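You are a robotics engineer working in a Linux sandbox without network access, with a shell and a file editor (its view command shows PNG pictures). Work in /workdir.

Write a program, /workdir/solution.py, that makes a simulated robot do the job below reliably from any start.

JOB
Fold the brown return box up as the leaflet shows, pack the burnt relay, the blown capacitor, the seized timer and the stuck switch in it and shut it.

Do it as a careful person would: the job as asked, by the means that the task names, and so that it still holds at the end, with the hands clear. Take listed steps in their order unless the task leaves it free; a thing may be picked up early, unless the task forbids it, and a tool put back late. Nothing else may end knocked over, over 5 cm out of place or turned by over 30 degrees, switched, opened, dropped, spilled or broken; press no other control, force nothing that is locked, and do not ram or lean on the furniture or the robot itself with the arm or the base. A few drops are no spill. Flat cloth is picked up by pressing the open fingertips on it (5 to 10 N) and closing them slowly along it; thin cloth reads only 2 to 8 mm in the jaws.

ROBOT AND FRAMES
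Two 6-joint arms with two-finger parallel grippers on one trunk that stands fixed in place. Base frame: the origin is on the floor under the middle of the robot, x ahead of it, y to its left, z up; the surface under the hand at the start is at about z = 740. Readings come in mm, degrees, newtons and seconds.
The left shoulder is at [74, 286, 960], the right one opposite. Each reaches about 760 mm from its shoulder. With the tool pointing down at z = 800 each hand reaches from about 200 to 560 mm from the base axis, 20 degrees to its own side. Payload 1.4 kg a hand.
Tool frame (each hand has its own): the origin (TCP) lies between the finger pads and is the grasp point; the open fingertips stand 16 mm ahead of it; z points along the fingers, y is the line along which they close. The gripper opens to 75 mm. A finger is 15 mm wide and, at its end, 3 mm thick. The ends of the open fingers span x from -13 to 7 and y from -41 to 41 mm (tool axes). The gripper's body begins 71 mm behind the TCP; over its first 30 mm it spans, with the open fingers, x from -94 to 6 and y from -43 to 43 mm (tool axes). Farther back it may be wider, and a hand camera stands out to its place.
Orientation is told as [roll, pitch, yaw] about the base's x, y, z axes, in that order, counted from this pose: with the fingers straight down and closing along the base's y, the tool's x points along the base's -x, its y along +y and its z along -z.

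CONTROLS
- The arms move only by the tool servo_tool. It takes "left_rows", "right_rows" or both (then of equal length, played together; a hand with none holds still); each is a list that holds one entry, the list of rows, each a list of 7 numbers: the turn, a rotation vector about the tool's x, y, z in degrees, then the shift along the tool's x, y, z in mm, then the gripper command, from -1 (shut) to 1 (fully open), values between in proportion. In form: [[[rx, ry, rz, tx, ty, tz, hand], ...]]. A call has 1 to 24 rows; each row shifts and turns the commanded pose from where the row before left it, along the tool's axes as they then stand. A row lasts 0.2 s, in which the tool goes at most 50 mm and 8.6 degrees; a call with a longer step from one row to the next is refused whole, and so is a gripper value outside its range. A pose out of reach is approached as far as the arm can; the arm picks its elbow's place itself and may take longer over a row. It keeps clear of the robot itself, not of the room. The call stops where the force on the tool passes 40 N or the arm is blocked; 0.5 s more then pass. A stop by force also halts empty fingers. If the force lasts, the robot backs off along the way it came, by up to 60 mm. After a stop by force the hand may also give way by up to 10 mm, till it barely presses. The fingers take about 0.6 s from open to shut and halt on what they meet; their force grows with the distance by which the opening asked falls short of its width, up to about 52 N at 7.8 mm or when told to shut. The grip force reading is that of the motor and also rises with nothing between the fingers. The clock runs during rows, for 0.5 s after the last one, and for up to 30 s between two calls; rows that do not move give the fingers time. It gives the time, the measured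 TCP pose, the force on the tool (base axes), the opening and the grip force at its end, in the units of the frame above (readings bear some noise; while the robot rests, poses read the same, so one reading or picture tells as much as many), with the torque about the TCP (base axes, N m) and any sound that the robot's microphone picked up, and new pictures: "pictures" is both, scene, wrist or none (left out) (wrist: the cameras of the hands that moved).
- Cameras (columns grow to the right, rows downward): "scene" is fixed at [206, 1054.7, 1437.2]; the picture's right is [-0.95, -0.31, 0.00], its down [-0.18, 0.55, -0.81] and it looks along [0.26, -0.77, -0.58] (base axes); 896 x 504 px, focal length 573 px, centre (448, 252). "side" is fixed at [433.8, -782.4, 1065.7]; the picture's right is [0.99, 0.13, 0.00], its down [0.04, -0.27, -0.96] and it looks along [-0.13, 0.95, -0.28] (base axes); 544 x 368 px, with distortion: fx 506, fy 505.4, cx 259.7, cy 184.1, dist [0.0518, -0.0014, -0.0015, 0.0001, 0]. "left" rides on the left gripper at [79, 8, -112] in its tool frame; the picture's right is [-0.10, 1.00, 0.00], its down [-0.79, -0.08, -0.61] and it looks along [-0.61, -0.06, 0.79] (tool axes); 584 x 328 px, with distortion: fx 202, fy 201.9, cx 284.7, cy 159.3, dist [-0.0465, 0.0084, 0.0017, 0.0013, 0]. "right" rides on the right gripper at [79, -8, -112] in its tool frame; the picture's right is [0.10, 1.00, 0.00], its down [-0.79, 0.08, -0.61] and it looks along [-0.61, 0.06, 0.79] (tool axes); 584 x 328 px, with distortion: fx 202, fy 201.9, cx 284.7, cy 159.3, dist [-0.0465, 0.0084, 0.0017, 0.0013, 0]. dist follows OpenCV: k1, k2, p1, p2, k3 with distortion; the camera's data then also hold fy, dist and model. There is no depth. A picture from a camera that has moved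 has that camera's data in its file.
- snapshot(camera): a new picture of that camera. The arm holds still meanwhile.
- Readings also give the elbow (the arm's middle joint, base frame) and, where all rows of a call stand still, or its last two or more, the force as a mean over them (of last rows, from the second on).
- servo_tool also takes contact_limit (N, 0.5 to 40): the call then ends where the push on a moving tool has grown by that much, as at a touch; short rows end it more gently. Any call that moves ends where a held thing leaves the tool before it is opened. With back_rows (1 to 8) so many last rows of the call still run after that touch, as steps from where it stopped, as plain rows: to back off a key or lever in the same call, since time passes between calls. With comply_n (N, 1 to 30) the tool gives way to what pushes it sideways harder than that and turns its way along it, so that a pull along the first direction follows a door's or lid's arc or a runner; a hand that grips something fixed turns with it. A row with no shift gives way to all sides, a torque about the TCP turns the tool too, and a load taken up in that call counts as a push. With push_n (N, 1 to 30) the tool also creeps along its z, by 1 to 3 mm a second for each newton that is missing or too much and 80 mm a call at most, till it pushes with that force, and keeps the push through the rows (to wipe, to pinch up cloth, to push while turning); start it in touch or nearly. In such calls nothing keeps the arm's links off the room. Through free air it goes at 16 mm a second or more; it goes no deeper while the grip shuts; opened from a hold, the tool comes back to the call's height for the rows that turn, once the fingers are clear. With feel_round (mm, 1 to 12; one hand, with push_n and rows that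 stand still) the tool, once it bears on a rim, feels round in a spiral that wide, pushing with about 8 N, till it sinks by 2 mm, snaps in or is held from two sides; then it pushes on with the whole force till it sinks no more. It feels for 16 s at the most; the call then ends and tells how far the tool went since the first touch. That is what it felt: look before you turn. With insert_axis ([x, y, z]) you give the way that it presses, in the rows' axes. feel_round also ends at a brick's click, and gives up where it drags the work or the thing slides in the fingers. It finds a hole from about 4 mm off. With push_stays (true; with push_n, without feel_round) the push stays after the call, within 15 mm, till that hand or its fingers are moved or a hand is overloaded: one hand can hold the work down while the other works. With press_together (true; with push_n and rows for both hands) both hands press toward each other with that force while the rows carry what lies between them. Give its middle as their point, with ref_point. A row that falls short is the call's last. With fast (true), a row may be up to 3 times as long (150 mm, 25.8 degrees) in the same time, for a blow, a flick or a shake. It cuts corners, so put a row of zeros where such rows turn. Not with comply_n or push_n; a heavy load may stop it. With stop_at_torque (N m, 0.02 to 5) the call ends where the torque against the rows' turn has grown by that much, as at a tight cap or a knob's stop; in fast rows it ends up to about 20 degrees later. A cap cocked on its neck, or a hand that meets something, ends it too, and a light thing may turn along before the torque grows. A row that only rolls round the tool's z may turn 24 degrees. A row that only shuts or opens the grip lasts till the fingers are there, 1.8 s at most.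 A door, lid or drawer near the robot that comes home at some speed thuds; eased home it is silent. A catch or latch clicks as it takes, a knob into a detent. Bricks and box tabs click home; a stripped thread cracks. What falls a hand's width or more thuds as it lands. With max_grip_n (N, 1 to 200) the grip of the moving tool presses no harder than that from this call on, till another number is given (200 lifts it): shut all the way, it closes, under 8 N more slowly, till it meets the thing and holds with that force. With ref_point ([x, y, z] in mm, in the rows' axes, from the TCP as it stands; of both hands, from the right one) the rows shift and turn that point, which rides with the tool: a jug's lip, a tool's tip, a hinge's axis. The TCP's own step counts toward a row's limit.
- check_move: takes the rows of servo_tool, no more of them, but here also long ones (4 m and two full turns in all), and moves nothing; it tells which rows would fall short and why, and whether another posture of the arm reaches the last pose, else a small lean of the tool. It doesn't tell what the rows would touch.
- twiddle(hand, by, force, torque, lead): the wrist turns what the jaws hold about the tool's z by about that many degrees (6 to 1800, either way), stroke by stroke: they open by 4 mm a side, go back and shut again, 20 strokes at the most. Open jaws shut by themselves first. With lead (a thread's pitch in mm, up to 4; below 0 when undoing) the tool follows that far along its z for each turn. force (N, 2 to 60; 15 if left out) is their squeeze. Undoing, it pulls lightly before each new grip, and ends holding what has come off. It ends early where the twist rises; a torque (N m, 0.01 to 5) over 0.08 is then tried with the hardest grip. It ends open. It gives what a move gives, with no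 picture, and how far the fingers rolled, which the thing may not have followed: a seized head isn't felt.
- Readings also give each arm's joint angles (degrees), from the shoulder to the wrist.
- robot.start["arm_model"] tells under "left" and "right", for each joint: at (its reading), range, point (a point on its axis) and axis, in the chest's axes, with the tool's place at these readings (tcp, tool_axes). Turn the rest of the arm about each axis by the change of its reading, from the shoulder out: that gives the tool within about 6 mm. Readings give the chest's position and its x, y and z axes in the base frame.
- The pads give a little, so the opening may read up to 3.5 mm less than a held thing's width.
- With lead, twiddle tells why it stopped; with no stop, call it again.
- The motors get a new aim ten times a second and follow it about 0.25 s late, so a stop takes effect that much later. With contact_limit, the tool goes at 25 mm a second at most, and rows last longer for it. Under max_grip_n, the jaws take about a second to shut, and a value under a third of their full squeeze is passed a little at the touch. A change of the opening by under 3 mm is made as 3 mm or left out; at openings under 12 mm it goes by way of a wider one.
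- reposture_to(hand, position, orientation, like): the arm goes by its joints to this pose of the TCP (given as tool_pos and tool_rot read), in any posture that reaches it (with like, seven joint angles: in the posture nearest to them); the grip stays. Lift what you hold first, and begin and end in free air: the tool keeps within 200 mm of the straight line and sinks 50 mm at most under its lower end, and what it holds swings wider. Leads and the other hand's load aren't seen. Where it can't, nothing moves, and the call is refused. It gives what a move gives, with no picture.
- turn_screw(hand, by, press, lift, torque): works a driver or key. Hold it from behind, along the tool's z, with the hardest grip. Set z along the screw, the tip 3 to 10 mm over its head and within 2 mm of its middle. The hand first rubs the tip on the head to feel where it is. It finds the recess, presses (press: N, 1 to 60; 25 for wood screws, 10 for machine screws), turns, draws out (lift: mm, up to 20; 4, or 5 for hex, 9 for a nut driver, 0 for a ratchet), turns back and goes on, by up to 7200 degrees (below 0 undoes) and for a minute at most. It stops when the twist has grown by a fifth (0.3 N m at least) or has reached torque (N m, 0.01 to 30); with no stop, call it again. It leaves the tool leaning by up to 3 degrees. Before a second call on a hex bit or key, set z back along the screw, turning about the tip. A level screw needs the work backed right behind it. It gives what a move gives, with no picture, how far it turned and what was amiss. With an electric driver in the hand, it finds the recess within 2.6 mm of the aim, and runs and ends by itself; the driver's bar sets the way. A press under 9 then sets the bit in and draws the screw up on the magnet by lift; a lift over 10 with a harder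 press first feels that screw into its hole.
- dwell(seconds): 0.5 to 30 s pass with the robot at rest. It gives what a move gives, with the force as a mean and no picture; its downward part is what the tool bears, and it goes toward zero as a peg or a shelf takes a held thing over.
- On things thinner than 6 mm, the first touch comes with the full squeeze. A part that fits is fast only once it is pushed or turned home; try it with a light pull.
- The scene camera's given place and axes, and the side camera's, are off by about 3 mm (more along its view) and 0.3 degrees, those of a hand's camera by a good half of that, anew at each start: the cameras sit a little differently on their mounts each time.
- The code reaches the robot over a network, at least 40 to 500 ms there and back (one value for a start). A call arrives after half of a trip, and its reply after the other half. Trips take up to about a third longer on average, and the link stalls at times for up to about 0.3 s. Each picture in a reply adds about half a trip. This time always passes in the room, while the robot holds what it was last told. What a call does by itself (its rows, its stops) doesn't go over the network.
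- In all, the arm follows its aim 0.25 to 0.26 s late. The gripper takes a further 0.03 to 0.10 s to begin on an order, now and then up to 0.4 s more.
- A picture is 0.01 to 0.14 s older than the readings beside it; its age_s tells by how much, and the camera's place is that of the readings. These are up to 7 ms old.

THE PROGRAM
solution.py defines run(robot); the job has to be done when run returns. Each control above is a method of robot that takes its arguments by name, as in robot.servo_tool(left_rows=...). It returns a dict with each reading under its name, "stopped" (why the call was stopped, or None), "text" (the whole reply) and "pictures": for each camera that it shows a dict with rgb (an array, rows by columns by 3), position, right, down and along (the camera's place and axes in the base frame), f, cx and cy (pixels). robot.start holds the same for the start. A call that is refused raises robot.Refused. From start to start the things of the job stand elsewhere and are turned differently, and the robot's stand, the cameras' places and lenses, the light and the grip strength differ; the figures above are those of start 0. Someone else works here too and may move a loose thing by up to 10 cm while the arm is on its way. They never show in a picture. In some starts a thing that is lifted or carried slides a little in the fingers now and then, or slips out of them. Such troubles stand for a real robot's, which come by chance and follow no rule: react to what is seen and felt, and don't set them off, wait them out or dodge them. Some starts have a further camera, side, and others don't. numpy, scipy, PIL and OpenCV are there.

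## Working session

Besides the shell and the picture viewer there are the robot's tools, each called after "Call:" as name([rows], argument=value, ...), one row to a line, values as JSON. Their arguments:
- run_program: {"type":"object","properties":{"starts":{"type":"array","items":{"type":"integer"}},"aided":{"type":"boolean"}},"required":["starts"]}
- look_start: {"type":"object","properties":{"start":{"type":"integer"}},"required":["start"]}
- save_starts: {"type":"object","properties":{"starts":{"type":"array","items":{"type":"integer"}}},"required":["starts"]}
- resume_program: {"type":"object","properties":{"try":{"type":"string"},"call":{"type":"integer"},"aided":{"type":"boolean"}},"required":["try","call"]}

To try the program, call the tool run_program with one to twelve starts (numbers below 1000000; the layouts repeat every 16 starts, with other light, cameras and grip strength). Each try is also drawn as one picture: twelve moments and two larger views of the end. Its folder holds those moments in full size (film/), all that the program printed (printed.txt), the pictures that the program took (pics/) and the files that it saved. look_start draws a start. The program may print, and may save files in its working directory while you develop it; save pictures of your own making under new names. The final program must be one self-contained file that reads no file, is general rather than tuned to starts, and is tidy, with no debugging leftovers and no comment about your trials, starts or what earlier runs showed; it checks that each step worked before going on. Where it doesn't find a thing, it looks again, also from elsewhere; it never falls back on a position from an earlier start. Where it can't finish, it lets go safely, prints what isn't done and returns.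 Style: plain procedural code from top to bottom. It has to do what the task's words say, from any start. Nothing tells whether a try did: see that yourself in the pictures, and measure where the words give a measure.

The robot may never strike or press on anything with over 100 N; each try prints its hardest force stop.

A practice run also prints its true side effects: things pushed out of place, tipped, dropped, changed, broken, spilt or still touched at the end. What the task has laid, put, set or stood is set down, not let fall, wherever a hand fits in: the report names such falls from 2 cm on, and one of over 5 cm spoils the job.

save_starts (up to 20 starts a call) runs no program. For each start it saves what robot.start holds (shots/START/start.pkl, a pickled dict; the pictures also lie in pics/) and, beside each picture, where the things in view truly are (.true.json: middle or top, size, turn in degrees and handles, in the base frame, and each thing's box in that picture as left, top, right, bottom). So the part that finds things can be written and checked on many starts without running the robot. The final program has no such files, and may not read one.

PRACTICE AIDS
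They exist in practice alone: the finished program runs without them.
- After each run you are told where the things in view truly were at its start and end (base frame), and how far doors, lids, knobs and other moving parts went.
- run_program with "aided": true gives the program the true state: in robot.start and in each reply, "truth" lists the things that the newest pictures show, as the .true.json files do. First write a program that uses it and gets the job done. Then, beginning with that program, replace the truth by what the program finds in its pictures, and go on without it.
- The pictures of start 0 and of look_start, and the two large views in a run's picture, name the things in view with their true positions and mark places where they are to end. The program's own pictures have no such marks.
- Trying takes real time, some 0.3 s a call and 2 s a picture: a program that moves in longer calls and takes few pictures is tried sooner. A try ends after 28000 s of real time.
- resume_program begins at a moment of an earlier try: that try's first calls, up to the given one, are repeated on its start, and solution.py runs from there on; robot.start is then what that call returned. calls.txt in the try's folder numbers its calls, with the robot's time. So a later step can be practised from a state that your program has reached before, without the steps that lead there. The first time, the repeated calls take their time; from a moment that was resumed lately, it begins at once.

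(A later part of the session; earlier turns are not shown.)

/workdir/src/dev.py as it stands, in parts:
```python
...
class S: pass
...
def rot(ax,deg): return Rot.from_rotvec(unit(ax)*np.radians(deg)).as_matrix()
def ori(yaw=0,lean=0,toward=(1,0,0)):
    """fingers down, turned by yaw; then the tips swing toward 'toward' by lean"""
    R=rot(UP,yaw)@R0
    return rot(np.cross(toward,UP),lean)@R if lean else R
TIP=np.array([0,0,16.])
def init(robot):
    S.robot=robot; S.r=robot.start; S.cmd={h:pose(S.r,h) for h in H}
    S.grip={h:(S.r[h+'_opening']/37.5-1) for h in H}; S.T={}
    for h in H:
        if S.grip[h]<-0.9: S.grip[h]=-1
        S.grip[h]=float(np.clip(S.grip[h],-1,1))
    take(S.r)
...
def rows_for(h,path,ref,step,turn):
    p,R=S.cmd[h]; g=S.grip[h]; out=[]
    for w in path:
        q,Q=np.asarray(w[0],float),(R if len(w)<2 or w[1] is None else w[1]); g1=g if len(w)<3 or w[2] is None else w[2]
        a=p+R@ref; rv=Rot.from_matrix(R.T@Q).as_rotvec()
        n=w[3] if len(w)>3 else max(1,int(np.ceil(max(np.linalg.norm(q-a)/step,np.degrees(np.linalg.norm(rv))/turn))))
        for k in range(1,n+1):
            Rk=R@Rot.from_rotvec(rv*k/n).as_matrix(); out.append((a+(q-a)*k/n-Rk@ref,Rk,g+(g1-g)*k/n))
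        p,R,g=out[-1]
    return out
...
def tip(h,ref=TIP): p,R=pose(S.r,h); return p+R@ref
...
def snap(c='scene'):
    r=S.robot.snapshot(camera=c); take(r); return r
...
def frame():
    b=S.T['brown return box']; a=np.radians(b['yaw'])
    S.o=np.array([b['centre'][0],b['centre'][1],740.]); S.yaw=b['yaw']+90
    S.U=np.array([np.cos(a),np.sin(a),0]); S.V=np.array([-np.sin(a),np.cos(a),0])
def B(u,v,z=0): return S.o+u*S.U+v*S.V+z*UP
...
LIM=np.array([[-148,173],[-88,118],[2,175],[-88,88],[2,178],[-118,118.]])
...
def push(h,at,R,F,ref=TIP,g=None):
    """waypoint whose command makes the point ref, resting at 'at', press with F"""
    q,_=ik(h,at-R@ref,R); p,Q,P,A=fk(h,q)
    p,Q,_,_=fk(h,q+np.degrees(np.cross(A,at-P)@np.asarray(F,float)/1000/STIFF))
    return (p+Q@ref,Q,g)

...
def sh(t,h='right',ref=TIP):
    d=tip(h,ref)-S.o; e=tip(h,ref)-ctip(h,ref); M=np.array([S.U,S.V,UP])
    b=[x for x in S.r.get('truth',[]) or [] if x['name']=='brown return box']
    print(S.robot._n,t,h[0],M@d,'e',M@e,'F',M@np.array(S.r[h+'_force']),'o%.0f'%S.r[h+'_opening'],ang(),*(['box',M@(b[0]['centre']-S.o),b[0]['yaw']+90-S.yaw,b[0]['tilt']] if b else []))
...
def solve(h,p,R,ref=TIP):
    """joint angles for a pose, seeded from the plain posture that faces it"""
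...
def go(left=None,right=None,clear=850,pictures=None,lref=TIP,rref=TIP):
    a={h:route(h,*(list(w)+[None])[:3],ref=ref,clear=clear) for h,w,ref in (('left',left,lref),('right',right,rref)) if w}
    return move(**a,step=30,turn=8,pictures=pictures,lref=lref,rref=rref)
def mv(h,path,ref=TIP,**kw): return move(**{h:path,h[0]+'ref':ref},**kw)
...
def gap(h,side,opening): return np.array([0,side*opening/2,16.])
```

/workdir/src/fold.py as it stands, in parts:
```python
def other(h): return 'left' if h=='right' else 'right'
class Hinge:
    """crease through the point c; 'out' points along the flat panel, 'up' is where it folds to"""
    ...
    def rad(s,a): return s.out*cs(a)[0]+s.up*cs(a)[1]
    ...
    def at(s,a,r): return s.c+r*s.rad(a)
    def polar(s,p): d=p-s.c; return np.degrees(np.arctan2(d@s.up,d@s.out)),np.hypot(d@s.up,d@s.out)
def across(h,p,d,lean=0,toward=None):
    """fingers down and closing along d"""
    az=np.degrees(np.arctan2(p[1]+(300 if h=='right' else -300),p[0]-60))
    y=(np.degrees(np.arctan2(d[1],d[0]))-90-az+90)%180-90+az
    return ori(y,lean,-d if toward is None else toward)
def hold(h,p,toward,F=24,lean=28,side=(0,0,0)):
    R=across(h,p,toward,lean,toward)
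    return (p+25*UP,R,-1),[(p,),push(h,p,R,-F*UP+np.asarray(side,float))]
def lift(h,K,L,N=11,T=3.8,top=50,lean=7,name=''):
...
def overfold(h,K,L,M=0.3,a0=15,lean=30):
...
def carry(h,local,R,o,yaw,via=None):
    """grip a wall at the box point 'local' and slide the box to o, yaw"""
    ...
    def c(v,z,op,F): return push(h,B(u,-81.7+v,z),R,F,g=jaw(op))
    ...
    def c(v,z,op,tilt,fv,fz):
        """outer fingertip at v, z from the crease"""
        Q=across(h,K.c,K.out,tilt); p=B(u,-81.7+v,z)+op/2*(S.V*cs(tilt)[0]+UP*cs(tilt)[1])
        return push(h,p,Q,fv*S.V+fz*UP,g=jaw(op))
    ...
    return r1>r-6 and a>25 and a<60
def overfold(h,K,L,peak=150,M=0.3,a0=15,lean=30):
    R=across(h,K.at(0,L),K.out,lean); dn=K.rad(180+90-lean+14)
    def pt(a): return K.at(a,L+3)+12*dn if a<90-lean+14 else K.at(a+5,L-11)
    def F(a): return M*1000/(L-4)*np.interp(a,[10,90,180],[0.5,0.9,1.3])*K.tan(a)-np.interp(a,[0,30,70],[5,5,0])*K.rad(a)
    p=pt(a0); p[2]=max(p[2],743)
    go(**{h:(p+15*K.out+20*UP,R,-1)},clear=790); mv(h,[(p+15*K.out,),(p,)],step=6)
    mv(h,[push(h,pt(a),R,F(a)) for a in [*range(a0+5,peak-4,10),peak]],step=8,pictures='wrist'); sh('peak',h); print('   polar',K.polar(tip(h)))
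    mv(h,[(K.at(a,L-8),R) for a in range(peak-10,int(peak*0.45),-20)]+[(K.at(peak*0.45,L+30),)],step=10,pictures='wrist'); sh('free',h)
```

Call:
resume_program(try="027_start8", call=226, aided=true)

```text
start 8: the program ran to its end; ended at 586 s after 33 calls; force stops 0; side effects: none; picture: runs/028_start8/film.png
truly, at the start (base frame, mm): brown return box middle [312.0, 97.0, 741.0], turned -94.0 degrees; burnt relay middle [457.0, -112.0, 750.0], turned 40.0 degrees; brown return box inside top [314.0, 97.0, 743.0], turned -94.0 degrees; blown capacitor middle [372.0, -146.0, 750.0], turned 150.0 degrees; seized timer middle [378.0, -219.0, 751.0], turned -89.0 degrees; stuck switch middle [259.0, -134.0, 750.0], turned 139.0 degrees; brown return box left side middle [321.0, 213.0, 741.0], turned to 0.0 degrees (shut 90.0, open 0.0); brown return box back wall middle [418.0, 89.0, 741.0], turned to -0.0 degrees (shut 90.0, open 0.0); brown return box front wall middle [206.0, 106.0, 741.0], turned to -0.0 degrees (shut 90.0, open 0.0); brown return box right side middle [303.0, -18.0, 741.0], turned to 0.0 degrees (shut 90.0, open 0.0); brown return box wall top middle [178.0, 108.0, 741.0], turned to -0.0 degrees (shut 90.0, open 0.0); brown return box left back ear middle [426.0, 205.0, 741.0], turned to 0.0 degrees (shut 90.0, open 0.0); brown return box left front ear middle [214.0, 221.0, 741.0], turned to -0.0 degrees (shut 90.0, open 0.0); brown return box inner wall middle [151.0, 110.0, 741.0], turned to -0.0 degrees (shut 90.0, open 0.0); brown return box right back ear middle [409.0, -26.0, 741.0], turned to 0.0 degrees (shut 90.0, open 0.0); brown return box right front ear middle [196.0, -10.0, 741.0], turned to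 -0.0 degrees (shut 90.0, open 0.0)
truly, at the end (base frame, mm): brown return box middle [342.0, -5.0, 742.0], turned -93.0 degrees; burnt relay middle [304.0, -444.0, 750.0], turned -35.0 degrees; brown return box inside top [344.0, -5.0, 743.0], turned -93.0 degrees; blown capacitor middle [381.0, -445.0, 750.0], turned 145.0 degrees; seized timer middle [469.0, -452.0, 751.0], turned 148.0 degrees; stuck switch middle [295.0, -361.0, 750.0], turned 153.0 degrees; brown return box right side middle [337.0, -97.0, 766.0], turned to 90.0 degrees (shut 90.0, open 0.0); brown return box right back ear middle [424.0, -75.0, 766.0], turned to 74.2 degrees (shut 90.0, open 0.0); brown return box right lid wing middle [547.0, -122.0, 742.0], turned to 0.2 degrees (shut 90.0, open 0.0); brown return box back wall middle [448.0, -11.0, 742.0], turned to -0.2 degrees (shut 90.0, open 0.0); brown return box wall top middle [264.0, -1.0, 791.0], turned to 90.0 degrees (shut 90.0, open 0.0); brown return box inner wall middle [268.0, -1.0, 766.0], turned to 89.2 degrees (shut 90.0, open 0.0); brown return box front wall middle [260.0, -1.0, 766.0], turned to 89.4 degrees (shut 90.0, open 0.0); brown return box lid middle [549.0, -16.0, 741.0], turned to 0.1 degrees (shut 90.0, open 0.0); brown return box left side middle [347.0, 86.0, 766.0], turned to 90.3 degrees (shut 90.0, open 0.0); brown return box left back ear middle [425.0, 54.0, 766.0], turned to 87.1 degrees (shut 90.0, open 0.0)
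truly, parts that move: brown return box left side turns from 90 (shut) to 0 (open) degrees: 0 at the start, 0 to 90.3 on the way, 90.3 at the end; brown return box back wall turns from 90 (shut) to 0 (open) degrees: -0 at the start, -0.9 to -0 on the way, -0.2 at the end; brown return box front wall turns from 90 (shut) to 0 (open) degrees: -0 at the start, -0 to 90 on the way, 89.4 at the end; brown return box right side turns from 90 (shut) to 0 (open) degrees: 0 at the start, 0 to 90 on the way, 90 at the end; brown return box wall top turns from 90 (shut) to 0 (open) degrees: -0 at the start, -0 to 90 on the way, 90 at the end; brown return box left back ear turns from 90 (shut) to 0 (open) degrees: 0 at the start, 0 to 87.3 on the way, 87.1 at the end; brown return box left front ear turns from 90 (shut) to 0 (open) degrees: -0 at the start, -0 to 89.6 on the way, 89.6 at the end; brown return box inner wall turns from 90 (shut) to 0 (open) degrees: -0 at the start, -0 to 99.8 on the way, 89.2 at the end
4 hold r [ -3.7 172.5   1.1] e [37.9 68.2 94. ] F [-0.7 -4.2 22.8] o0 RBe=74 LBe=87 RS=90 LS=90 IW=89 box [0. 0. 2.] 0.0 0
7 engaged z0=740.0 l [ -2.6 318.8   0.2] e [ 1.4 63.9  2.3] F [-2.1 10.5  2.3] o75 RBe=74 LBe=87 RS=90 LS=90 IW=89 box [-0.2  1.   2. ] 0.0 0
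8 lifted l [ -2.6 317.    5.4] e [  1.8  80.1 -10.6] F [-2.2 13.2 -1.3] o75 RBe=74 LBe=87 RS=90 LS=90 IW=89 FL=7 box [0. 0. 2.] 0.0 0
   polar 9.328473325772448 33.789035989697645 35.075274446279735
9 rest l [ -4.3 343.2  32.5] e [-4.3 -0.5 -4.9] F [ 0.9  0.1 -0.4] o74 RBe=74 LBe=87 RS=90 LS=90 IW=89 box [0. 0. 2.] 0.0 0
12 engaged z0=740.0 l [ -2.4 318.9   0.3] e [ 1.6 64.   2.3] F [-1.  10.3  1.9] o75 RBe=74 LBe=87 RS=90 LS=90 IW=89 box [0. 0. 2.] 0.0 0
13 lifted l [ -2.2 316.9   5.6] e [  2.2  79.9 -10.6] F [ 0.1 14.3 -1.5] o75 RBe=74 LBe=87 RS=90 LS=90 IW=89 FL=8 box [0. 0. 2.] 0.0 0
   polar 9.414900596515652 33.6818938471868 35.19311010211006
14 rest l [ -3.4 342.8  32.4] e [-3.4 -0.9 -5. ] F [-2.2  1.6 -1.3] o74 RBe=74 LBe=87 RS=90 LS=90 IW=89 box [0. 0. 2.] 0.0 0
17 engaged z0=740.0 l [ -2.3 318.2   0.9] e [ 1.7 63.3  2.9] F [ 2.3 10.4  1.1] o75 RBe=74 LBe=87 RS=90 LS=90 IW=89 box [0. 0. 2.] 0.0 0
18 lifted l [ -2.7 316.8   5.2] e [  1.8  80.3 -10.5] F [ 0.2 13.7 -2. ] o75 RBe=74 LBe=87 RS=90 LS=90 IW=89 FL=7 box [-1.  -0.2  2. ] 0.0 0
   polar 8.891332168613777 33.49352113130293 34.49126479668441
19 rest l [ -5.  344.1  31.8] e [-5.   0.4 -5.4] F [ 1.1 -0.1 -0.2] o74 RBe=74 LBe=87 RS=90 LS=90 IW=89 box [-1.  -0.2  2. ] 0.0 0
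22 peak l [ -6.2 243.1  39.5] e [-0.1  2.5  2.2] F [ 3.6  0.7 -0.8] o0 RBe=74 LBe=87 RS=90 LS=90 IW=89 box [-1.  -0.2  2. ] 0.0 0
   polar (np.float64(136.84708073681472), np.float64(55.594986336091324))
23 free l [ -3.1 332.3  48.3] e [-3.1 -1.1 -2.9] F [ 1.7  1.  -0.5] o0 RBe=74 LBe=87 RS=90 LS=90 IW=89 box [-1.  -0.2  2. ] 0.0 0
24 done r [ -2.6 164.  108.6] e [-2.6  4.   8.6] F [-1.7 -1.8  0.6] o0 RBe=74 LBe=87 RS=90 LS=90 WT=90 box [-1.  -0.2  2. ] 0.0 0
grip 2.3 23.2
[342.  -5. 740.] -3.0
34 P1 r [240.8  50.5 111.2] e [-1.8 -0.2  1.2] F [ 1.  -2.6 -0.3] o2 RBe=74 LBe=87 RS=90 LS=90 FW=89 WT=90 IW=89 box [0. 0. 2.] 0.0 0
```

```bash
cd /workdir; cat >> src/fold.py <<'E'
def lift(h,K,L,N=15,lean=7,n=1):
    R=across(h,K.at(0,L),K.out,lean); ref=gap(h,np.sign(R[:,1]@K.out),75); p=K.at(0,L+12)
    go(**{h:(p+20*UP,R,1),h[0]+'ref':ref},clear=790)
    mv(h,[(p,),push(h,p,R,-3*UP,ref)],ref,step=8); z0=tip(h,ref)[2]; dz=(z0-K.c[2])*UP
    mv(h,[push(h,K.at(0,L+2)+dz,R,-3*K.out-2*UP,ref),push(h,K.at(0,L+2)+dz,R,-N*K.out-2*UP,ref)],ref,step=8); sh('engaged z0=%.1f'%z0,h,ref)
    r=(tip(h,ref)-K.c)@K.out
    path=[push(h,K.at(a,r)+dz,R,-k*N*K.out+z*UP,ref)+(n,) for a,k,z in ((5,1,2),(15,1,2),(25,0.9,1),(35,0.7,0),(45,0.5,0))]
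    mv(h,path,ref,pictures='wrist'); sh('lifted',h,ref); a,r1=K.polar(tip(h,ref)-dz); print('   polar',a,r1,r)
    b=min(a,60)
    mv(h,[push(h,K.at(c,L+1)+dz,R,-3*K.rad(c),ref) for c in (b,b*0.6)]+[(K.at(b*0.6,L+20)+dz,R),(K.at(b*0.6,L+20)+30*UP,R)],ref,step=12,pictures='wrist'); sh('rest',h,ref)
    return r1>r-6 and a>25
E
cat > src/e8.py <<'E'
def run(robot):
    init(robot); snap(); frame()
    for h,s,N in (('right',1,12),('left',-1,17)):
        K=Hinge(B(s*86.7,215,1.5),s*S.U); o=other(h)
        w,path=hold(o,B(-s*30,205,3),s*S.U,side=5*s*S.U); go(**{o:w},clear=820); mv(o,path,step=10); sh('hold',o)
        for k in range(3):
            if lift(h,K,42.3,N): break
        overfold(h,K,42.3,105)
        mv(o,[(B(-s*30,205,10),),(B(-s*60,205,100),)],pictures='scene'); sh('done',o); frame()
E
cat src/dev.py src/fold.py src/e8.py > solution.py; tail -1 runs/028_start8/calls.txt
```

```text
259 585.8 s servo_tool
```

Call:
resume_program(try="028_start8", call=259, aided=true)

```text
start 8: the program crashed; ended at 592 s after 4 calls; force stops 0; side effects: none; picture: runs/029_start8/film.png
truly, at the start (base frame, mm): brown return box middle [312.0, 97.0, 741.0], turned -94.0 degrees; burnt relay middle [457.0, -112.0, 750.0], turned 40.0 degrees; brown return box inside top [314.0, 97.0, 743.0], turned -94.0 degrees; blown capacitor middle [372.0, -146.0, 750.0], turned 150.0 degrees; seized timer middle [378.0, -219.0, 751.0], turned -89.0 degrees; stuck switch middle [259.0, -134.0, 750.0], turned 139.0 degrees; brown return box left side middle [321.0, 213.0, 741.0], turned to 0.0 degrees (shut 90.0, open 0.0); brown return box back wall middle [418.0, 89.0, 741.0], turned to -0.0 degrees (shut 90.0, open 0.0); brown return box front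 wall middle [206.0, 106.0, 741.0], turned to -0.0 degrees (shut 90.0, open 0.0); brown return box right side middle [303.0, -18.0, 741.0], turned to 0.0 degrees (shut 90.0, open 0.0); brown return box wall top middle [178.0, 108.0, 741.0], turned to -0.0 degrees (shut 90.0, open 0.0); brown return box left back ear middle [426.0, 205.0, 741.0], turned to 0.0 degrees (shut 90.0, open 0.0); brown return box left front ear middle [214.0, 221.0, 741.0], turned to -0.0 degrees (shut 90.0, open 0.0); brown return box inner wall middle [151.0, 110.0, 741.0], turned to -0.0 degrees (shut 90.0, open 0.0); brown return box right back ear middle [409.0, -26.0, 741.0], turned to 0.0 degrees (shut 90.0, open 0.0); brown return box right front ear middle [196.0, -10.0, 741.0], turned to -0.0 degrees (shut 90.0, open 0.0)
truly, at the end (base frame, mm): brown return box middle [342.0, -5.0, 742.0], turned -93.0 degrees; burnt relay middle [304.0, -444.0, 750.0], turned -35.0 degrees; brown return box inside top [344.0, -5.0, 743.0], turned -93.0 degrees; blown capacitor middle [381.0, -445.0, 750.0], turned 145.0 degrees; seized timer middle [469.0, -452.0, 751.0], turned 148.0 degrees; stuck switch middle [295.0, -361.0, 750.0], turned 153.0 degrees; brown return box lid middle [549.0, -16.0, 741.0], turned to 0.1 degrees (shut 90.0, open 0.0); brown return box left lid wing middle [558.0, 90.0, 742.0], turned to 0.1 degrees (shut 90.0, open 0.0); brown return box back wall middle [448.0, -11.0, 742.0], turned to -0.2 degrees (shut 90.0, open 0.0); brown return box left back ear middle [425.0, 54.0, 766.0], turned to 87.1 degrees (shut 90.0, open 0.0); brown return box lid flap middle [645.0, -21.0, 742.0], turned to 0.5 degrees (shut 90.0, open 0.0); brown return box right back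 ear middle [424.0, -75.0, 766.0], turned to 74.2 degrees (shut 90.0, open 0.0); brown return box right lid wing middle [547.0, -122.0, 742.0], turned to 0.2 degrees (shut 90.0, open 0.0); brown return box right side middle [337.0, -97.0, 766.0], turned to 90.0 degrees (shut 90.0, open 0.0); brown return box left side middle [347.0, 86.0, 766.0], turned to 90.3 degrees (shut 90.0, open 0.0); brown return box inner wall middle [268.0, -1.0, 766.0], turned to 89.2 degrees (shut 90.0, open 0.0)
truly, parts that move: brown return box left side turns from 90 (shut) to 0 (open) degrees: 0 at the start, 0 to 90.3 on the way, 90.3 at the end; brown return box back wall turns from 90 (shut) to 0 (open) degrees: -0 at the start, -0.9 to -0 on the way, -0.2 at the end; brown return box front wall turns from 90 (shut) to 0 (open) degrees: -0 at the start, -0 to 89.4 on the way, 89.4 at the end; brown return box right side turns from 90 (shut) to 0 (open) degrees: 0 at the start, 0 to 90 on the way, 90 at the end; brown return box wall top turns from 90 (shut) to 0 (open) degrees: -0 at the start, -0 to 90 on the way, 90 at the end; brown return box left back ear turns from 90 (shut) to 0 (open) degrees: 0 at the start, 0 to 87.3 on the way, 87.1 at the end; brown return box left front ear turns from 90 (shut) to 0 (open) degrees: -0 at the start, -0 to -0 on the way, -0 at the end; brown return box inner wall turns from 90 (shut) to 0 (open) degrees: -0 at the start, -0 to 89.2 on the way, 89.2 at the end
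   route: out of reach left [548.3  14.2 820. ] 28.238614016232653
   ! 589.7 ["left hand out of reach, approached as far as the arm can: row 15 (row 15: the arm can't take that pose from this posture; short by 24.0 mm and 2.0 degrees)"]
   ! 592.1 ["left hand out of reach, approached as far as the arm can: row 9 (row 9: the arm can't take that pose from this posture; short by 10.0 mm and 0.0 degrees)"]
Traceback (most recent call last):
  File "solution.py", line 284, in run
    w,path=hold(o,B(-s*30,205,3),s*S.U,side=5*s*S.U); go(**{o:w},clear=820); mv(o,path,step=10); sh('hold',o)
                                                                             ~~^^^^^^^^^^^^^^^^
  File "solution.py", line 135, in mv
    def mv(h,path,ref=TIP,**kw): return move(**{h:path,h[0]+'ref':ref},**kw)
                                        ~~~~^^^^^^^^^^^^^^^^^^^^^^^^^^^^^^^^
  File "solution.py", line 48, in move
    r=S.robot.servo_tool(**a,**kw); take(r)
Refused: row 1 steps farther than a row can; nothing moved
```

```bash
cd /workdir; python3 - <<'E'
s=open('src/dev.py').read()
s=s.replace("""        n=w[3] if len(w)>3 else max(1,int(np.ceil(max(np.linalg.norm(q-a)/step,np.degrees(np.linalg.norm(rv))/turn))))
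""","""        d,t=np.linalg.norm(q-a),np.degrees(np.linalg.norm(rv))
        n=max(w[3] if len(w)>3 else int(np.ceil(max(d/step,t/turn))),int(max((d+np.linalg.norm(ref)*np.radians(t))/48,t/8.4))+1)
""")
open('src/dev.py','w').write(s)
E
sed -i 's/B(s\*86.7,215,1.5)/B(s*86.7,195,1.5)/; s/B(-s\*30,205,3)/B(-s*40,165,3)/; s/B(-s\*30,205,10),),(B(-s\*60,205,100)/B(-s*40,165,10),),(B(-s*40,150,100)/' src/e8.py; cat src/e8.py; cat src/dev.py src/fold.py src/e8.py > solution.py
```

```text
def run(robot):
    init(robot); snap(); frame()
    for h,s,N in (('right',1,12),('left',-1,17)):
        K=Hinge(B(s*86.7,195,1.5),s*S.U); o=other(h)
        w,path=hold(o,B(-s*40,165,3),s*S.U,side=5*s*S.U); go(**{o:w},clear=820); mv(o,path,step=10); sh('hold',o)
        for k in range(3):
            if lift(h,K,42.3,N): break
        overfold(h,K,42.3,105)
        mv(o,[(B(-s*40,165,10),),(B(-s*40,150,100),)],pictures='scene'); sh('done',o); frame()
```

Call:
resume_program(try="028_start8", call=259, aided=true)

```text
start 8: the program ran to its end; ended at 647 s after 25 calls; force stops 0; side effects: none; picture: runs/030_start8/film.png
truly, at the start (base frame, mm): brown return box middle [312.0, 97.0, 741.0], turned -94.0 degrees; burnt relay middle [457.0, -112.0, 750.0], turned 40.0 degrees; brown return box inside top [314.0, 97.0, 743.0], turned -94.0 degrees; blown capacitor middle [372.0, -146.0, 750.0], turned 150.0 degrees; seized timer middle [378.0, -219.0, 751.0], turned -89.0 degrees; stuck switch middle [259.0, -134.0, 750.0], turned 139.0 degrees; brown return box left side middle [321.0, 213.0, 741.0], turned to 0.0 degrees (shut 90.0, open 0.0); brown return box back wall middle [418.0, 89.0, 741.0], turned to -0.0 degrees (shut 90.0, open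 0.0); brown return box front wall middle [206.0, 106.0, 741.0], turned to -0.0 degrees (shut 90.0, open 0.0); brown return box right side middle [303.0, -18.0, 741.0], turned to 0.0 degrees (shut 90.0, open 0.0); brown return box wall top middle [178.0, 108.0, 741.0], turned to -0.0 degrees (shut 90.0, open 0.0); brown return box left back ear middle [426.0, 205.0, 741.0], turned to 0.0 degrees (shut 90.0, open 0.0); brown return box left front ear middle [214.0, 221.0, 741.0], turned to -0.0 degrees (shut 90.0, open 0.0); brown return box inner wall middle [151.0, 110.0, 741.0], turned to -0.0 degrees (shut 90.0, open 0.0); brown return box right back ear middle [409.0, -26.0, 741.0], turned to 0.0 degrees (shut 90.0, open 0.0); brown return box right front ear middle [196.0, -10.0, 741.0], turned to -0.0 degrees (shut 90.0, open 0.0)
truly, at the end (base frame, mm): brown return box middle [340.0, -5.0, 741.0], turned -93.0 degrees; burnt relay middle [304.0, -444.0, 750.0], turned -35.0 degrees; brown return box inside top [341.0, -5.0, 743.0], turned -93.0 degrees; blown capacitor middle [381.0, -445.0, 750.0], turned 145.0 degrees; seized timer middle [469.0, -452.0, 751.0], turned 148.0 degrees; stuck switch middle [295.0, -361.0, 750.0], turned 153.0 degrees; brown return box left lid wing middle [556.0, 89.0, 741.0], turned to 0.0 degrees (shut 90.0, open 0.0); brown return box lid middle [547.0, -17.0, 741.0], turned to 0.0 degrees (shut 90.0, open 0.0); brown return box right lid wing middle [544.0, -123.0, 742.0], turned to 0.1 degrees (shut 90.0, open 0.0); brown return box back wall middle [446.0, -11.0, 741.0], turned to -0.0 degrees (shut 90.0, open 0.0); brown return box right back ear middle [422.0, -75.0, 766.0], turned to 74.2 degrees (shut 90.0, open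 0.0); brown return box left back ear middle [423.0, 54.0, 766.0], turned to 87.1 degrees (shut 90.0, open 0.0); brown return box lid flap middle [643.0, -22.0, 742.0], turned to 0.5 degrees (shut 90.0, open 0.0); brown return box right side middle [335.0, -97.0, 766.0], turned to 90.0 degrees (shut 90.0, open 0.0); brown return box left side middle [345.0, 86.0, 766.0], turned to 90.3 degrees (shut 90.0, open 0.0); brown return box inner wall middle [265.0, -1.0, 766.0], turned to 89.2 degrees (shut 90.0, open 0.0)
truly, parts that move: brown return box left side turns from 90 (shut) to 0 (open) degrees: 0 at the start, 0 to 90.3 on the way, 90.3 at the end; brown return box back wall turns from 90 (shut) to 0 (open) degrees: -0 at the start, -0.2 to -0 on the way, -0 at the end; brown return box front wall turns from 90 (shut) to 0 (open) degrees: -0 at the start, -0 to 89.4 on the way, 89.4 at the end; brown return box right side turns from 90 (shut) to 0 (open) degrees: 0 at the start, 0 to 90 on the way, 90 at the end; brown return box wall top turns from 90 (shut) to 0 (open) degrees: -0 at the start, -0 to 90 on the way, 90 at the end; brown return box left back ear turns from 90 (shut) to 0 (open) degrees: 0 at the start, 0 to 87.1 on the way, 87.1 at the end; brown return box left front ear turns from 90 (shut) to 0 (open) degrees: -0 at the start, -0 to -0 on the way, -0 at the end; brown return box inner wall turns from 90 (shut) to 0 (open) degrees: -0 at the start, -0 to 89.2 on the way, 89.2 at the end
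[-0.9  6.9 -0.5] o0 RBe=74 LBe=87 RS=90 LS=90 IW=89 box [0. 0. 2.] 0.0 0
   ! 618.6 ["left hand out of reach, approached as far as the arm can: row 3 (row 3: the arm can't take that pose from this posture; short by 9.0 mm and 0.0 degrees)"]
14 done l [-44.8 157.2  -1.9] e [0. 0. 0.] F [-1.2 -0.5  9.6] o0 RBe=74 LBe=87 RS=90 LS=90 IW=89 box [0. 0. 2.] 0.0 0
16 hold r [ 42.2 164.2  -0.8] e [-30.3  42.8  86.7] F [ 4.8 -2.1 24. ] o0 RBe=74 LBe=87 RS=90 LS=90 IW=89 box [0. 0. 2.] 0.0 0
   route: out of reach left [544.1 125.6 790. ] 25.778512373701158
   ! 625.3 ["left hand out of reach, approached as far as the arm can: row 3 (row 3: the arm can't take that pose from this posture; short by 22.0 mm and 0.0 degrees)"]
   ! 626.3 ["left hand out of reach, approached as far as the arm can: row 2 (row 2: the arm can't take that pose from this posture; short by 8.0 mm and 0.0 degrees)"]
19 engaged z0=746.1 l [-50.2 167.4   6.6] e [-26.    2.   -6.8] F [0.9 0.6 1.3] o75 RBe=74 LBe=87 RS=90 LS=90 IW=89 box [0. 0. 2.] 0.0 0
   ! 632.0 ['left hand out of reach, approached as far as the arm can: row 2 (row 2: the arm would meet the other arm; short by 33.0 mm and 3.0 degrees)']
20 lifted l [-20.5 165.2   7.3] e [0. 0. 0.] F [-4.2  0.5  2.4] o74 RBe=74 LBe=87 RS=90 LS=90 IW=89 box [0. 0. 2.] 0.0 0
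   polar 178.95186530100165 66.2211990226707 -36.45292462628438
   ! 634.9 ["left hand out of reach, approached as far as the arm can: row 11 (row 11: the arm can't take that pose from this posture; short by 11.0 mm and 1.0 degrees)"]
21 rest l [-97.7 174.6  27.5] e [0. 0. 0.] F [-1.3 -2.9  0.3] o75 RBe=74 LBe=87 RS=90 LS=90 IW=89 box [0. 0. 2.] 0.0 0
   route: out of reach left [544.2 126.7 790. ] 1.7098438396260462
24 peak l [-44.2 177.8  29.3] e [-3.5 -3.  -5.8] F [-0.2  3.4 -1.6] o0 RBe=74 LBe=87 RS=90 LS=90 IW=89 box [0. 0. 2.] 0.0 0
   polar (np.float64(146.7914543892163), np.float64(50.835723552777964))
   ! 644.9 ["left hand out of reach, approached as far as the arm can: row 3 (row 3: the arm can't take that pose from this posture; short by 9.0 mm and 1.0 degrees)"]
25 free l [-58.7 180.5  29. ] e [0. 0. 0.] F [ 1.1  4.  -1.4] o0 RBe=74 LBe=87 RS=90 LS=90 IW=89 box [0. 0. 2.] 0.0 0
   ! 646.6 ["right hand out of reach, approached as far as the arm can: row 5 (row 5: the arm can't take that pose from this posture; short by 7.0 mm and 0.0 degrees)"]
26 done r [ 38.7 172.9  15.1] e [0. 0. 0.] F [ 1.8 -2.   1.3] o0 RBe=74 LBe=87 RS=90 LS=90 IW=89 box [ 0.1 -2.   2. ] 0.0 0
```

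```bash
cd /workdir; cat >> src/dev.py <<'E'
SAFE=LIM+np.array([[6,-6],[6,-6],[44,-8],[5,-5],[6,-6],[6,-6]])
def reaches(h,p,R,ref=TIP):
    q,e=solve(h,np.asarray(p,float),R,ref)
    return e<0.5 and np.all(q>SAFE[:,0]) and np.all(q<SAFE[:,1])
def pitched(h,R,axis,points,ref=TIP):
    """R, swung about axis as little as lets the arm reach all the points"""
    for a in (0,8,-8,16,-16,24,-24,32,-32,40,-40):
        Q=rot(axis,a)@R
        if all(reaches(h,p,Q,ref) for p in points): print('   pitched',h,a); return Q
    print('   NO REACH',h,points); return R
E
python3 - <<'E'
s=open('/workdir/src/fold.py').read()
s=s.replace("""    R=across(h,p,toward,lean,toward)
""","""    R=pitched(h,across(h,p,toward,lean,toward),toward,[p+80*UP,p+30*np.asarray(toward)-30*UP])
""")
s=s.replace("""def lift(h,K,L,N=15,lean=7,n=1):
    R=across(h,K.at(0,L),K.out,lean); ref=gap(h,np.sign(R[:,1]@K.out),75); p=K.at(0,L+12)
""","""def lift(h,K,L,N=15,lean=7,n=1):
    R=across(h,K.at(0,L),K.out,lean); ref=gap(h,np.sign(R[:,1]@K.out),75); p=K.at(0,L+12)
    R=pitched(h,R,K.out,[p+50*UP,p-50*K.out],ref)
""")
s=s.replace("""def overfold(h,K,L,peak=150,M=0.3,a0=15,lean=30):
    R=across(h,K.at(0,L),K.out,lean);""","""def overfold(h,K,L,peak=150,M=0.3,a0=15,lean=30):
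    R=pitched(h,across(h,K.at(0,L),K.out,lean),K.out,[K.at(0,L)+60*UP,K.at(150,L+20)]);""")
open('/workdir/src/fold.py','w').write(s)
E
cat src/dev.py src/fold.py src/e8.py > solution.py
```

```text
(no output)
```

Call:
resume_program(try="028_start8", call=259, aided=true)

```text
start 8: the program ran to its end; ended at 651 s after 25 calls; force stops 0; side effects: none; picture: runs/031_start8/film.png
truly, at the start (base frame, mm): brown return box middle [312.0, 97.0, 741.0], turned -94.0 degrees; burnt relay middle [457.0, -112.0, 750.0], turned 40.0 degrees; brown return box inside top [314.0, 97.0, 743.0], turned -94.0 degrees; blown capacitor middle [372.0, -146.0, 750.0], turned 150.0 degrees; seized timer middle [378.0, -219.0, 751.0], turned -89.0 degrees; stuck switch middle [259.0, -134.0, 750.0], turned 139.0 degrees; brown return box left side middle [321.0, 213.0, 741.0], turned to 0.0 degrees (shut 90.0, open 0.0); brown return box back wall middle [418.0, 89.0, 741.0], turned to -0.0 degrees (shut 90.0, open 0.0); brown return box front wall middle [206.0, 106.0, 741.0], turned to -0.0 degrees (shut 90.0, open 0.0); brown return box right side middle [303.0, -18.0, 741.0], turned to 0.0 degrees (shut 90.0, open 0.0); brown return box wall top middle [178.0, 108.0, 741.0], turned to -0.0 degrees (shut 90.0, open 0.0); brown return box left back ear middle [426.0, 205.0, 741.0], turned to 0.0 degrees (shut 90.0, open 0.0); brown return box left front ear middle [214.0, 221.0, 741.0], turned to -0.0 degrees (shut 90.0, open 0.0); brown return box inner wall middle [151.0, 110.0, 741.0], turned to -0.0 degrees (shut 90.0, open 0.0); brown return box right back ear middle [409.0, -26.0, 741.0], turned to 0.0 degrees (shut 90.0, open 0.0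); brown return box right front ear middle [196.0, -10.0, 741.0], turned to -0.0 degrees (shut 90.0, open 0.0)
truly, at the end (base frame, mm): brown return box middle [342.0, -4.0, 742.0], turned -93.0 degrees; burnt relay middle [304.0, -444.0, 750.0], turned -35.0 degrees; brown return box inside top [344.0, -5.0, 743.0], turned -93.0 degrees; blown capacitor middle [381.0, -445.0, 750.0], turned 145.0 degrees; seized timer middle [469.0, -452.0, 751.0], turned 148.0 degrees; stuck switch middle [295.0, -361.0, 750.0], turned 153.0 degrees; brown return box left lid wing middle [558.0, 90.0, 742.0], turned to 0.0 degrees (shut 90.0, open 0.0); brown return box right back ear middle [424.0, -74.0, 766.0], turned to 74.2 degrees (shut 90.0, open 0.0); brown return box lid middle [549.0, -15.0, 741.0], turned to 0.0 degrees (shut 90.0, open 0.0); brown return box left back ear middle [425.0, 55.0, 766.0], turned to 87.1 degrees (shut 90.0, open 0.0); brown return box back wall middle [448.0, -10.0, 742.0], turned to -0.0 degrees (shut 90.0, open 0.0); brown return box right lid wing middle [547.0, -121.0, 742.0], turned to 0.2 degrees (shut 90.0, open 0.0); brown return box lid flap middle [646.0, -20.0, 742.0], turned to 0.5 degrees (shut 90.0, open 0.0); brown return box right side middle [338.0, -96.0, 766.0], turned to 90.0 degrees (shut 90.0, open 0.0); brown return box left side middle [347.0, 87.0, 766.0], turned to 90.3 degrees (shut 90.0, open 0.0); brown return box wall top middle [264.0, 0.0, 791.0], turned to 90.0 degrees (shut 90.0, open 0.0)
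truly, parts that move: brown return box left side turns from 90 (shut) to 0 (open) degrees: 0 at the start, 0 to 90.3 on the way, 90.3 at the end; brown return box back wall turns from 90 (shut) to 0 (open) degrees: -0 at the start, -0.2 to -0 on the way, -0 at the end; brown return box front wall turns from 90 (shut) to 0 (open) degrees: -0 at the start, -0 to 89.4 on the way, 89.4 at the end; brown return box right side turns from 90 (shut) to 0 (open) degrees: 0 at the start, 0 to 90 on the way, 90 at the end; brown return box wall top turns from 90 (shut) to 0 (open) degrees: -0 at the start, -0 to 90 on the way, 90 at the end; brown return box left back ear turns from 90 (shut) to 0 (open) degrees: 0 at the start, 0 to 87.1 on the way, 87.1 at the end; brown return box left front ear turns from 90 (shut) to 0 (open) degrees: -0 at the start, -0 to -0 on the way, -0 at the end; brown return box inner wall turns from 90 (shut) to 0 (open) degrees: -0 at the start, -0 to 89.2 on the way, 89.2 at the end
 o75 RBe=74 LBe=87 RS=90 LS=90 IW=89 box [1.  0.1 2. ] 0.0 0
   polar 118.81075098566336 30.7500246608288 31.03277097148685
9 rest r [135.4 192.1  64.8] e [-1.7 -2.9 -3.3] F [-0.6  1.4 -1.2] o75 RBe=74 LBe=87 RS=90 LS=90 IW=89 box [1.  0.1 2. ] 0.0 0
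   pitched right 8
12 peak r [ 41.8 187.5  44.8] e [0.5 1.  6.7] F [ 0.5 -1.3  1.6] o0 RBe=74 LBe=87 RS=90 LS=90 IW=89 box [1.  0.1 2. ] 0.0 0
   polar (np.float64(136.05944694151407), np.float64(62.406599437261605))
13 free r [134.9 194.6  51.8] e [-0.9 -0.4 -2.8] F [-0.6  1.9  0.4] o0 RBe=74 LBe=87 RS=90 LS=90 IW=89 box [1.  0.1 2. ] 0.0 0
   ! 619.9 ["left hand out of reach, approached as far as the arm can: row 5 (row 5: the arm can't take that pose from this posture; short by 22.0 mm and 0.0 degrees)"]
14 done l [-43.  163.    5.9] e [0. 0. 0.] F [ 0.4 -0.6  2.4] o0 RBe=74 LBe=87 RS=90 LS=90 IW=89 box [1.  0.1 2. ] 0.0 0
   pitched right 0
16 hold r [ 41.1 163.3  -0.7] e [-31.3  41.9  86.7] F [ 5.1 -1.9 23.8] o0 RBe=74 LBe=87 RS=90 LS=90 IW=89 box [0. 0. 2.] 0.0 0
   pitched left -16
   ! 626.3 ["left hand out of reach, approached as far as the arm can: row 1 (row 1: the arm can't take that pose from this posture; short by 9.0 mm and 0.0 degrees)"]
   ! 627.3 ["left hand out of reach, approached as far as the arm can: row 2 (row 2: the arm can't take that pose from this posture; short by 9.0 mm and 0.0 degrees)"]
19 engaged z0=746.1 l [-26.  187.7  16. ] e [-15.9   0.8  -6.9] F [-2.1 -4.1  0.7] o75 RBe=74 LBe=87 RS=90 LS=90 IW=89 box [-1.  -0.1  2. ] 0.0 0
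   ! 632.7 ['left hand out of reach, approached as far as the arm can: row 2 (row 2: the arm would meet the other arm; short by 39.0 mm and 2.0 degrees)']
20 lifted l [-16.8 185.6  20.1] e [0. 0. 0.] F [-5.3 -1.5  2.8] o74 RBe=74 LBe=87 RS=90 LS=90 IW=89 box [-1.  -0.1  2. ] 0.0 0
   polar 168.6519189460381 71.30749015222187 -60.7428811891144
21 rest l [-105.2  196.5   55.9] e [ 31.9   1.5 -12.2] F [-1.  -2.2 -1.1] o75 RBe=74 LBe=87 RS=90 LS=90 IW=89 box [-1.  -0.1  2. ] 0.0 0
   pitched left -16
24 peak l [ -8.7 186.9  38.9] e [30.2  4.3  1.9] F [-1.3 -5.2  0.2] o0 RBe=74 LBe=87 RS=90 LS=90 IW=89 box [-2.  -0.1  2. ] 0.0 0
   polar (np.float64(154.4041111013522), np.float64(86.48086444542493))
25 free l [-103.7  200.5   46.4] e [32.   5.5 -8.2] F [ 0.8  1.5 -0.3] o0 RBe=74 LBe=87 RS=90 LS=90 IW=89 box [-2.  -0.1  2. ] 0.0 0
26 done r [ 39.9 149.1  92.3] e [-0.1 -0.9 -7.7] F [-1.  -0.4 -0.5] o0 RBe=74 LBe=87 RS=90 LS=90 WT=90 box [-2.  -0.1  2. ] 0.0 0
```

```bash
cd /workdir; cut -c1-200 runs/031_start8/printed.txt | head -12;  cut -c1-200 runs/030_start8/printed.txt | head -8; ls runs/031_start8/pics | tail -30
```

```text
   pitched left 8
4 hold l [-43.5 164.5   1.7] e [29.2 65.5 92.2] F [-5.5 -0.3 23.6] o0 RBe=74 LBe=87 RS=90 LS=90 IW=89 box [0. 0. 2.] 0.0 0
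   pitched right 16
7 engaged z0=741.6 r [117.7 191.1   3. ] e [70.4 -3.1 -8.7] F [9.9 0.8 2.5] o75 RBe=74 LBe=87 RS=90 LS=90 IW=89 box [0. 0. 2.] 0.0 0
8 lifted r [ 71.9 191.5  28.6] e [ 6.9 -7.1 -2.7] F [ 1.3 -2.9 -0.1] o75 RBe=74 LBe=87 RS=90 LS=90 IW=89 box [1.  0.1 2. ] 0.0 0
   polar 118.81075098566336 30.7500246608288 31.03277097148685
9 rest r [135.4 192.1  64.8] e [-1.7 -2.9 -3.3] F [-0.6  1.4 -1.2] o75 RBe=74 LBe=87 RS=90 LS=90 IW=89 box [1.  0.1 2. ] 0.0 0
   pitched right 8
12 peak r [ 41.8 187.5  44.8] e [0.5 1.  6.7] F [ 0.5 -1.3  1.6] o0 RBe=74 LBe=87 RS=90 LS=90 IW=89 box [1.  0.1 2. ] 0.0 0
   polar (np.float64(136.05944694151407), np.float64(62.406599437261605))
13 free r [134.9 194.6  51.8] e [-0.9 -0.4 -2.8] F [-0.6  1.9  0.4] o0 RBe=74 LBe=87 RS=90 LS=90 IW=89 box [1.  0.1 2. ] 0.0 0
   ! 619.9 ["left hand out of reach, approached as far as the arm can: row 5 (row 5: the arm can't take that pose from this posture; short by 22.0 mm and 0.0 degrees)"]
4 hold l [-42.6 164.4   1.8] e [25.1 43.9 96.2] F [-5.4 -0.2 24.1] o0 RBe=74 LBe=87 RS=90 LS=90 IW=89 box [0. 0. 2.] 0.0 0
   route: out of reach right [ 529.4 -156.   790. ] 5.5523938925267755
   ! 597.4 ["right hand out of reach, approached as far as the arm can: row 11 (row 11: the arm can't take that pose from this posture; short by 8.0 mm and 0.0 degrees)"]
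   ! 599.2 ["right hand out of reach, approached as far as the arm can: row 6 (row 6: the arm can't take that pose from this posture; short by 8.0 mm and 0.0 degrees)"]
7 engaged z0=766.8 r [ 54.8 183.1  18.2] e [  2.   -5.2 -10.7] F [-1.   4.5 -0.3] o75 RBe=74 LBe=87 RS=90 LS=90 IW=89 box [0. 0. 2.] 0.0 0
   ! 603.4 ['right hand out of reach, approached as far as the arm can: row 2 (row 2: the arm would meet the other arm; short by 15.0 mm and 1.0 degrees)']
8 lifted r [ 17.8 175.7  29.6] e [0. 0. 0.] F [4.7 0.2 0.9] o75 RBe=74 LBe=87 RS=90 LS=90 IW=89 box [0. 0. 2.] 0.0 0
   polar 177.72146393436662 68.93150334207961 -31.887348691765293
317_scene.json
317_scene.png
318_scene.json
318_scene.png
324_right.json
324_right.png
325_right.json
325_right.png
328_right.json
328_right.png
329_right.json
329_right.png
331_scene.json
331_scene.png
337_left.json
337_left.png
338_left.json
338_left.png
341_left.json
341_left.png
342_left.json
342_left.png
343_scene.json
343_scene.png
```

View /workdir/runs/031_start8/film.png

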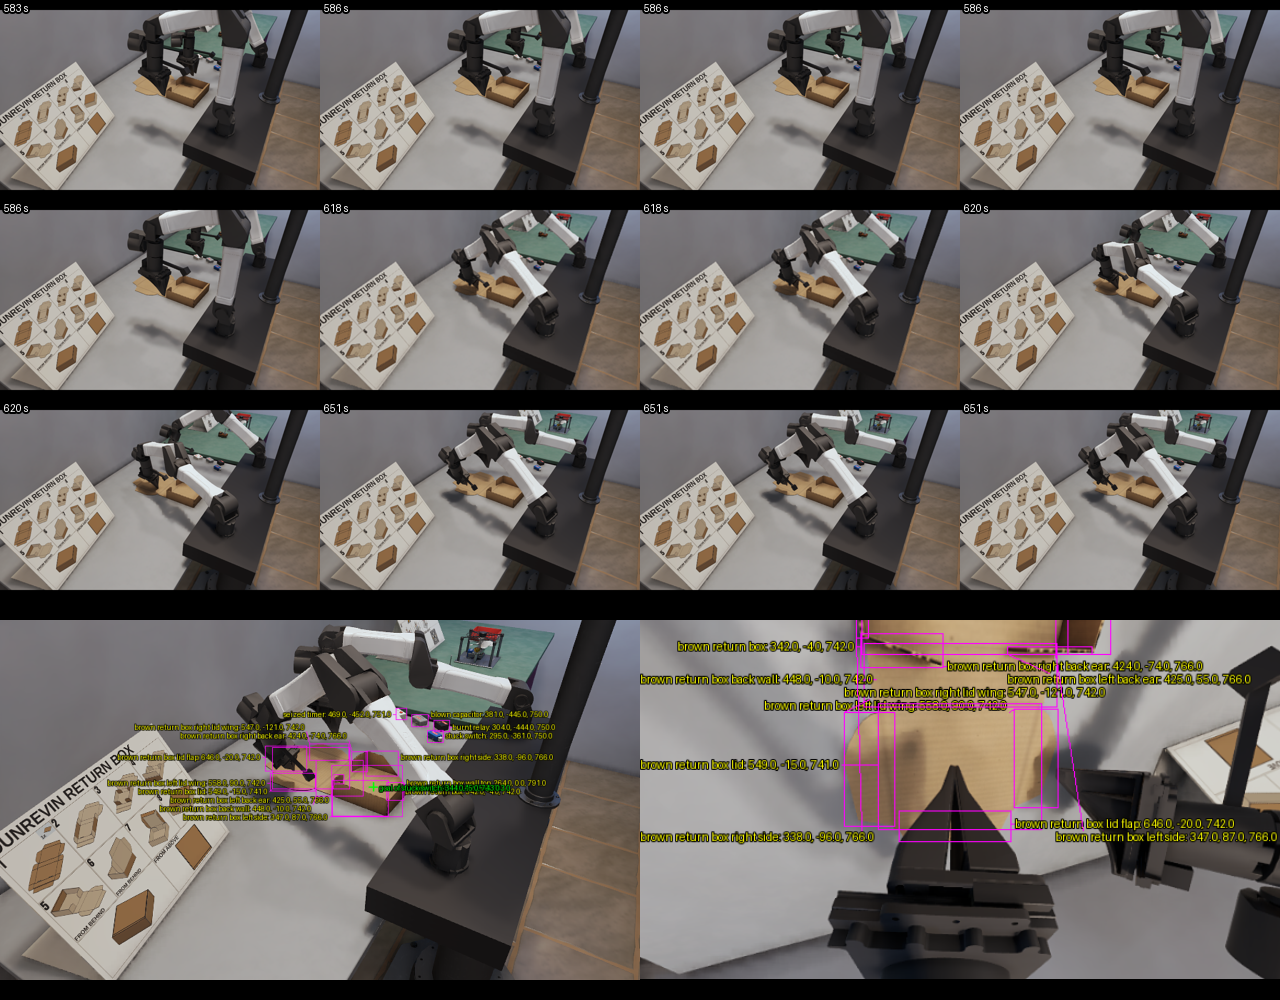

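```bash
cd /workdir; cat >> src/fold.py <<'E'
def lift(h,K,L,N=12,lean=5,down=16):
    R=across(h,K.at(0,L),K.out,lean); ref=gap(h,np.sign(R[:,1]@K.out),75); p=K.at(0,L+12)
    go(**{h:(p+20*UP,R,1),h[0]+'ref':ref},clear=790)
    mv(h,[(p,),push(h,p,R,-3*UP,ref)],ref,step=8); z0=tip(h,ref)[2]; dz=(z0-K.c[2])*UP; e=K.at(0,L+2)+dz
    mv(h,[push(h,e,R,-3*K.out-2*UP,ref),push(h,e,R,-N*K.out-2*UP,ref),push(h,e,R,-N*K.out-down*UP,ref),push(h,e,R,-N*K.out-3*UP,ref)],ref,step=10); sh('engaged z0=%.1f'%z0,h,ref)
    r=(tip(h,ref)-K.c)@K.out
    path=[push(h,K.at(a,r)+dz,R,-k*N*K.out+z*UP,ref)+(1,) for a,k,z in ((8,1,3),(20,1,2),(30,0.8,1),(40,0.6,0))]
    mv(h,path,ref,pictures='wrist'); sh('lifted',h,ref); a,r1=K.polar(tip(h,ref)-dz); print('   polar',a,r1,r)
    b=min(a,60)
    mv(h,[push(h,K.at(c,L+1)+dz,R,-3*K.rad(c),ref) for c in (b,b*0.6)]+[(K.at(b*0.6,L+20)+dz,R),(K.at(b*0.6,L+20)+30*UP,R)],ref,step=12,pictures='wrist'); sh('rest',h,ref)
    return r1>r-6 and 22<a<90
def unhold(o,w): mv(o,[(w[0]-15*UP,w[1]),(w[0]+60*UP,w[1])])
E
cat > src/e8.py <<'E'
def run(robot):
    init(robot); snap(); frame()
    carry('right',(91.5,20,28),across('right',B(91.5,20,28),S.U),np.array([300,0,740.]),0); frame(); print(S.o,S.yaw)
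    go(right=((330,-250,850),ori(0),-1))
    for h,s,N in (('right',1,12),('left',-1,12)):
        K=Hinge(B(s*86.7,188,1.5),s*S.U); o=other(h)
        w,path=hold(o,B(-s*40,165,3),s*S.U,side=4*s*S.U); go(**{o:w},clear=820); mv(o,path,step=10); sh('hold',o)
        for k in range(3):
            if lift(h,K,42.3,N): break
        overfold(h,K,42.3,105)
        unhold(o,w); snap(); sh('done',o); frame()
E
cat src/dev.py src/fold.py src/e8.py > solution.py
```

```text
(no output)
```

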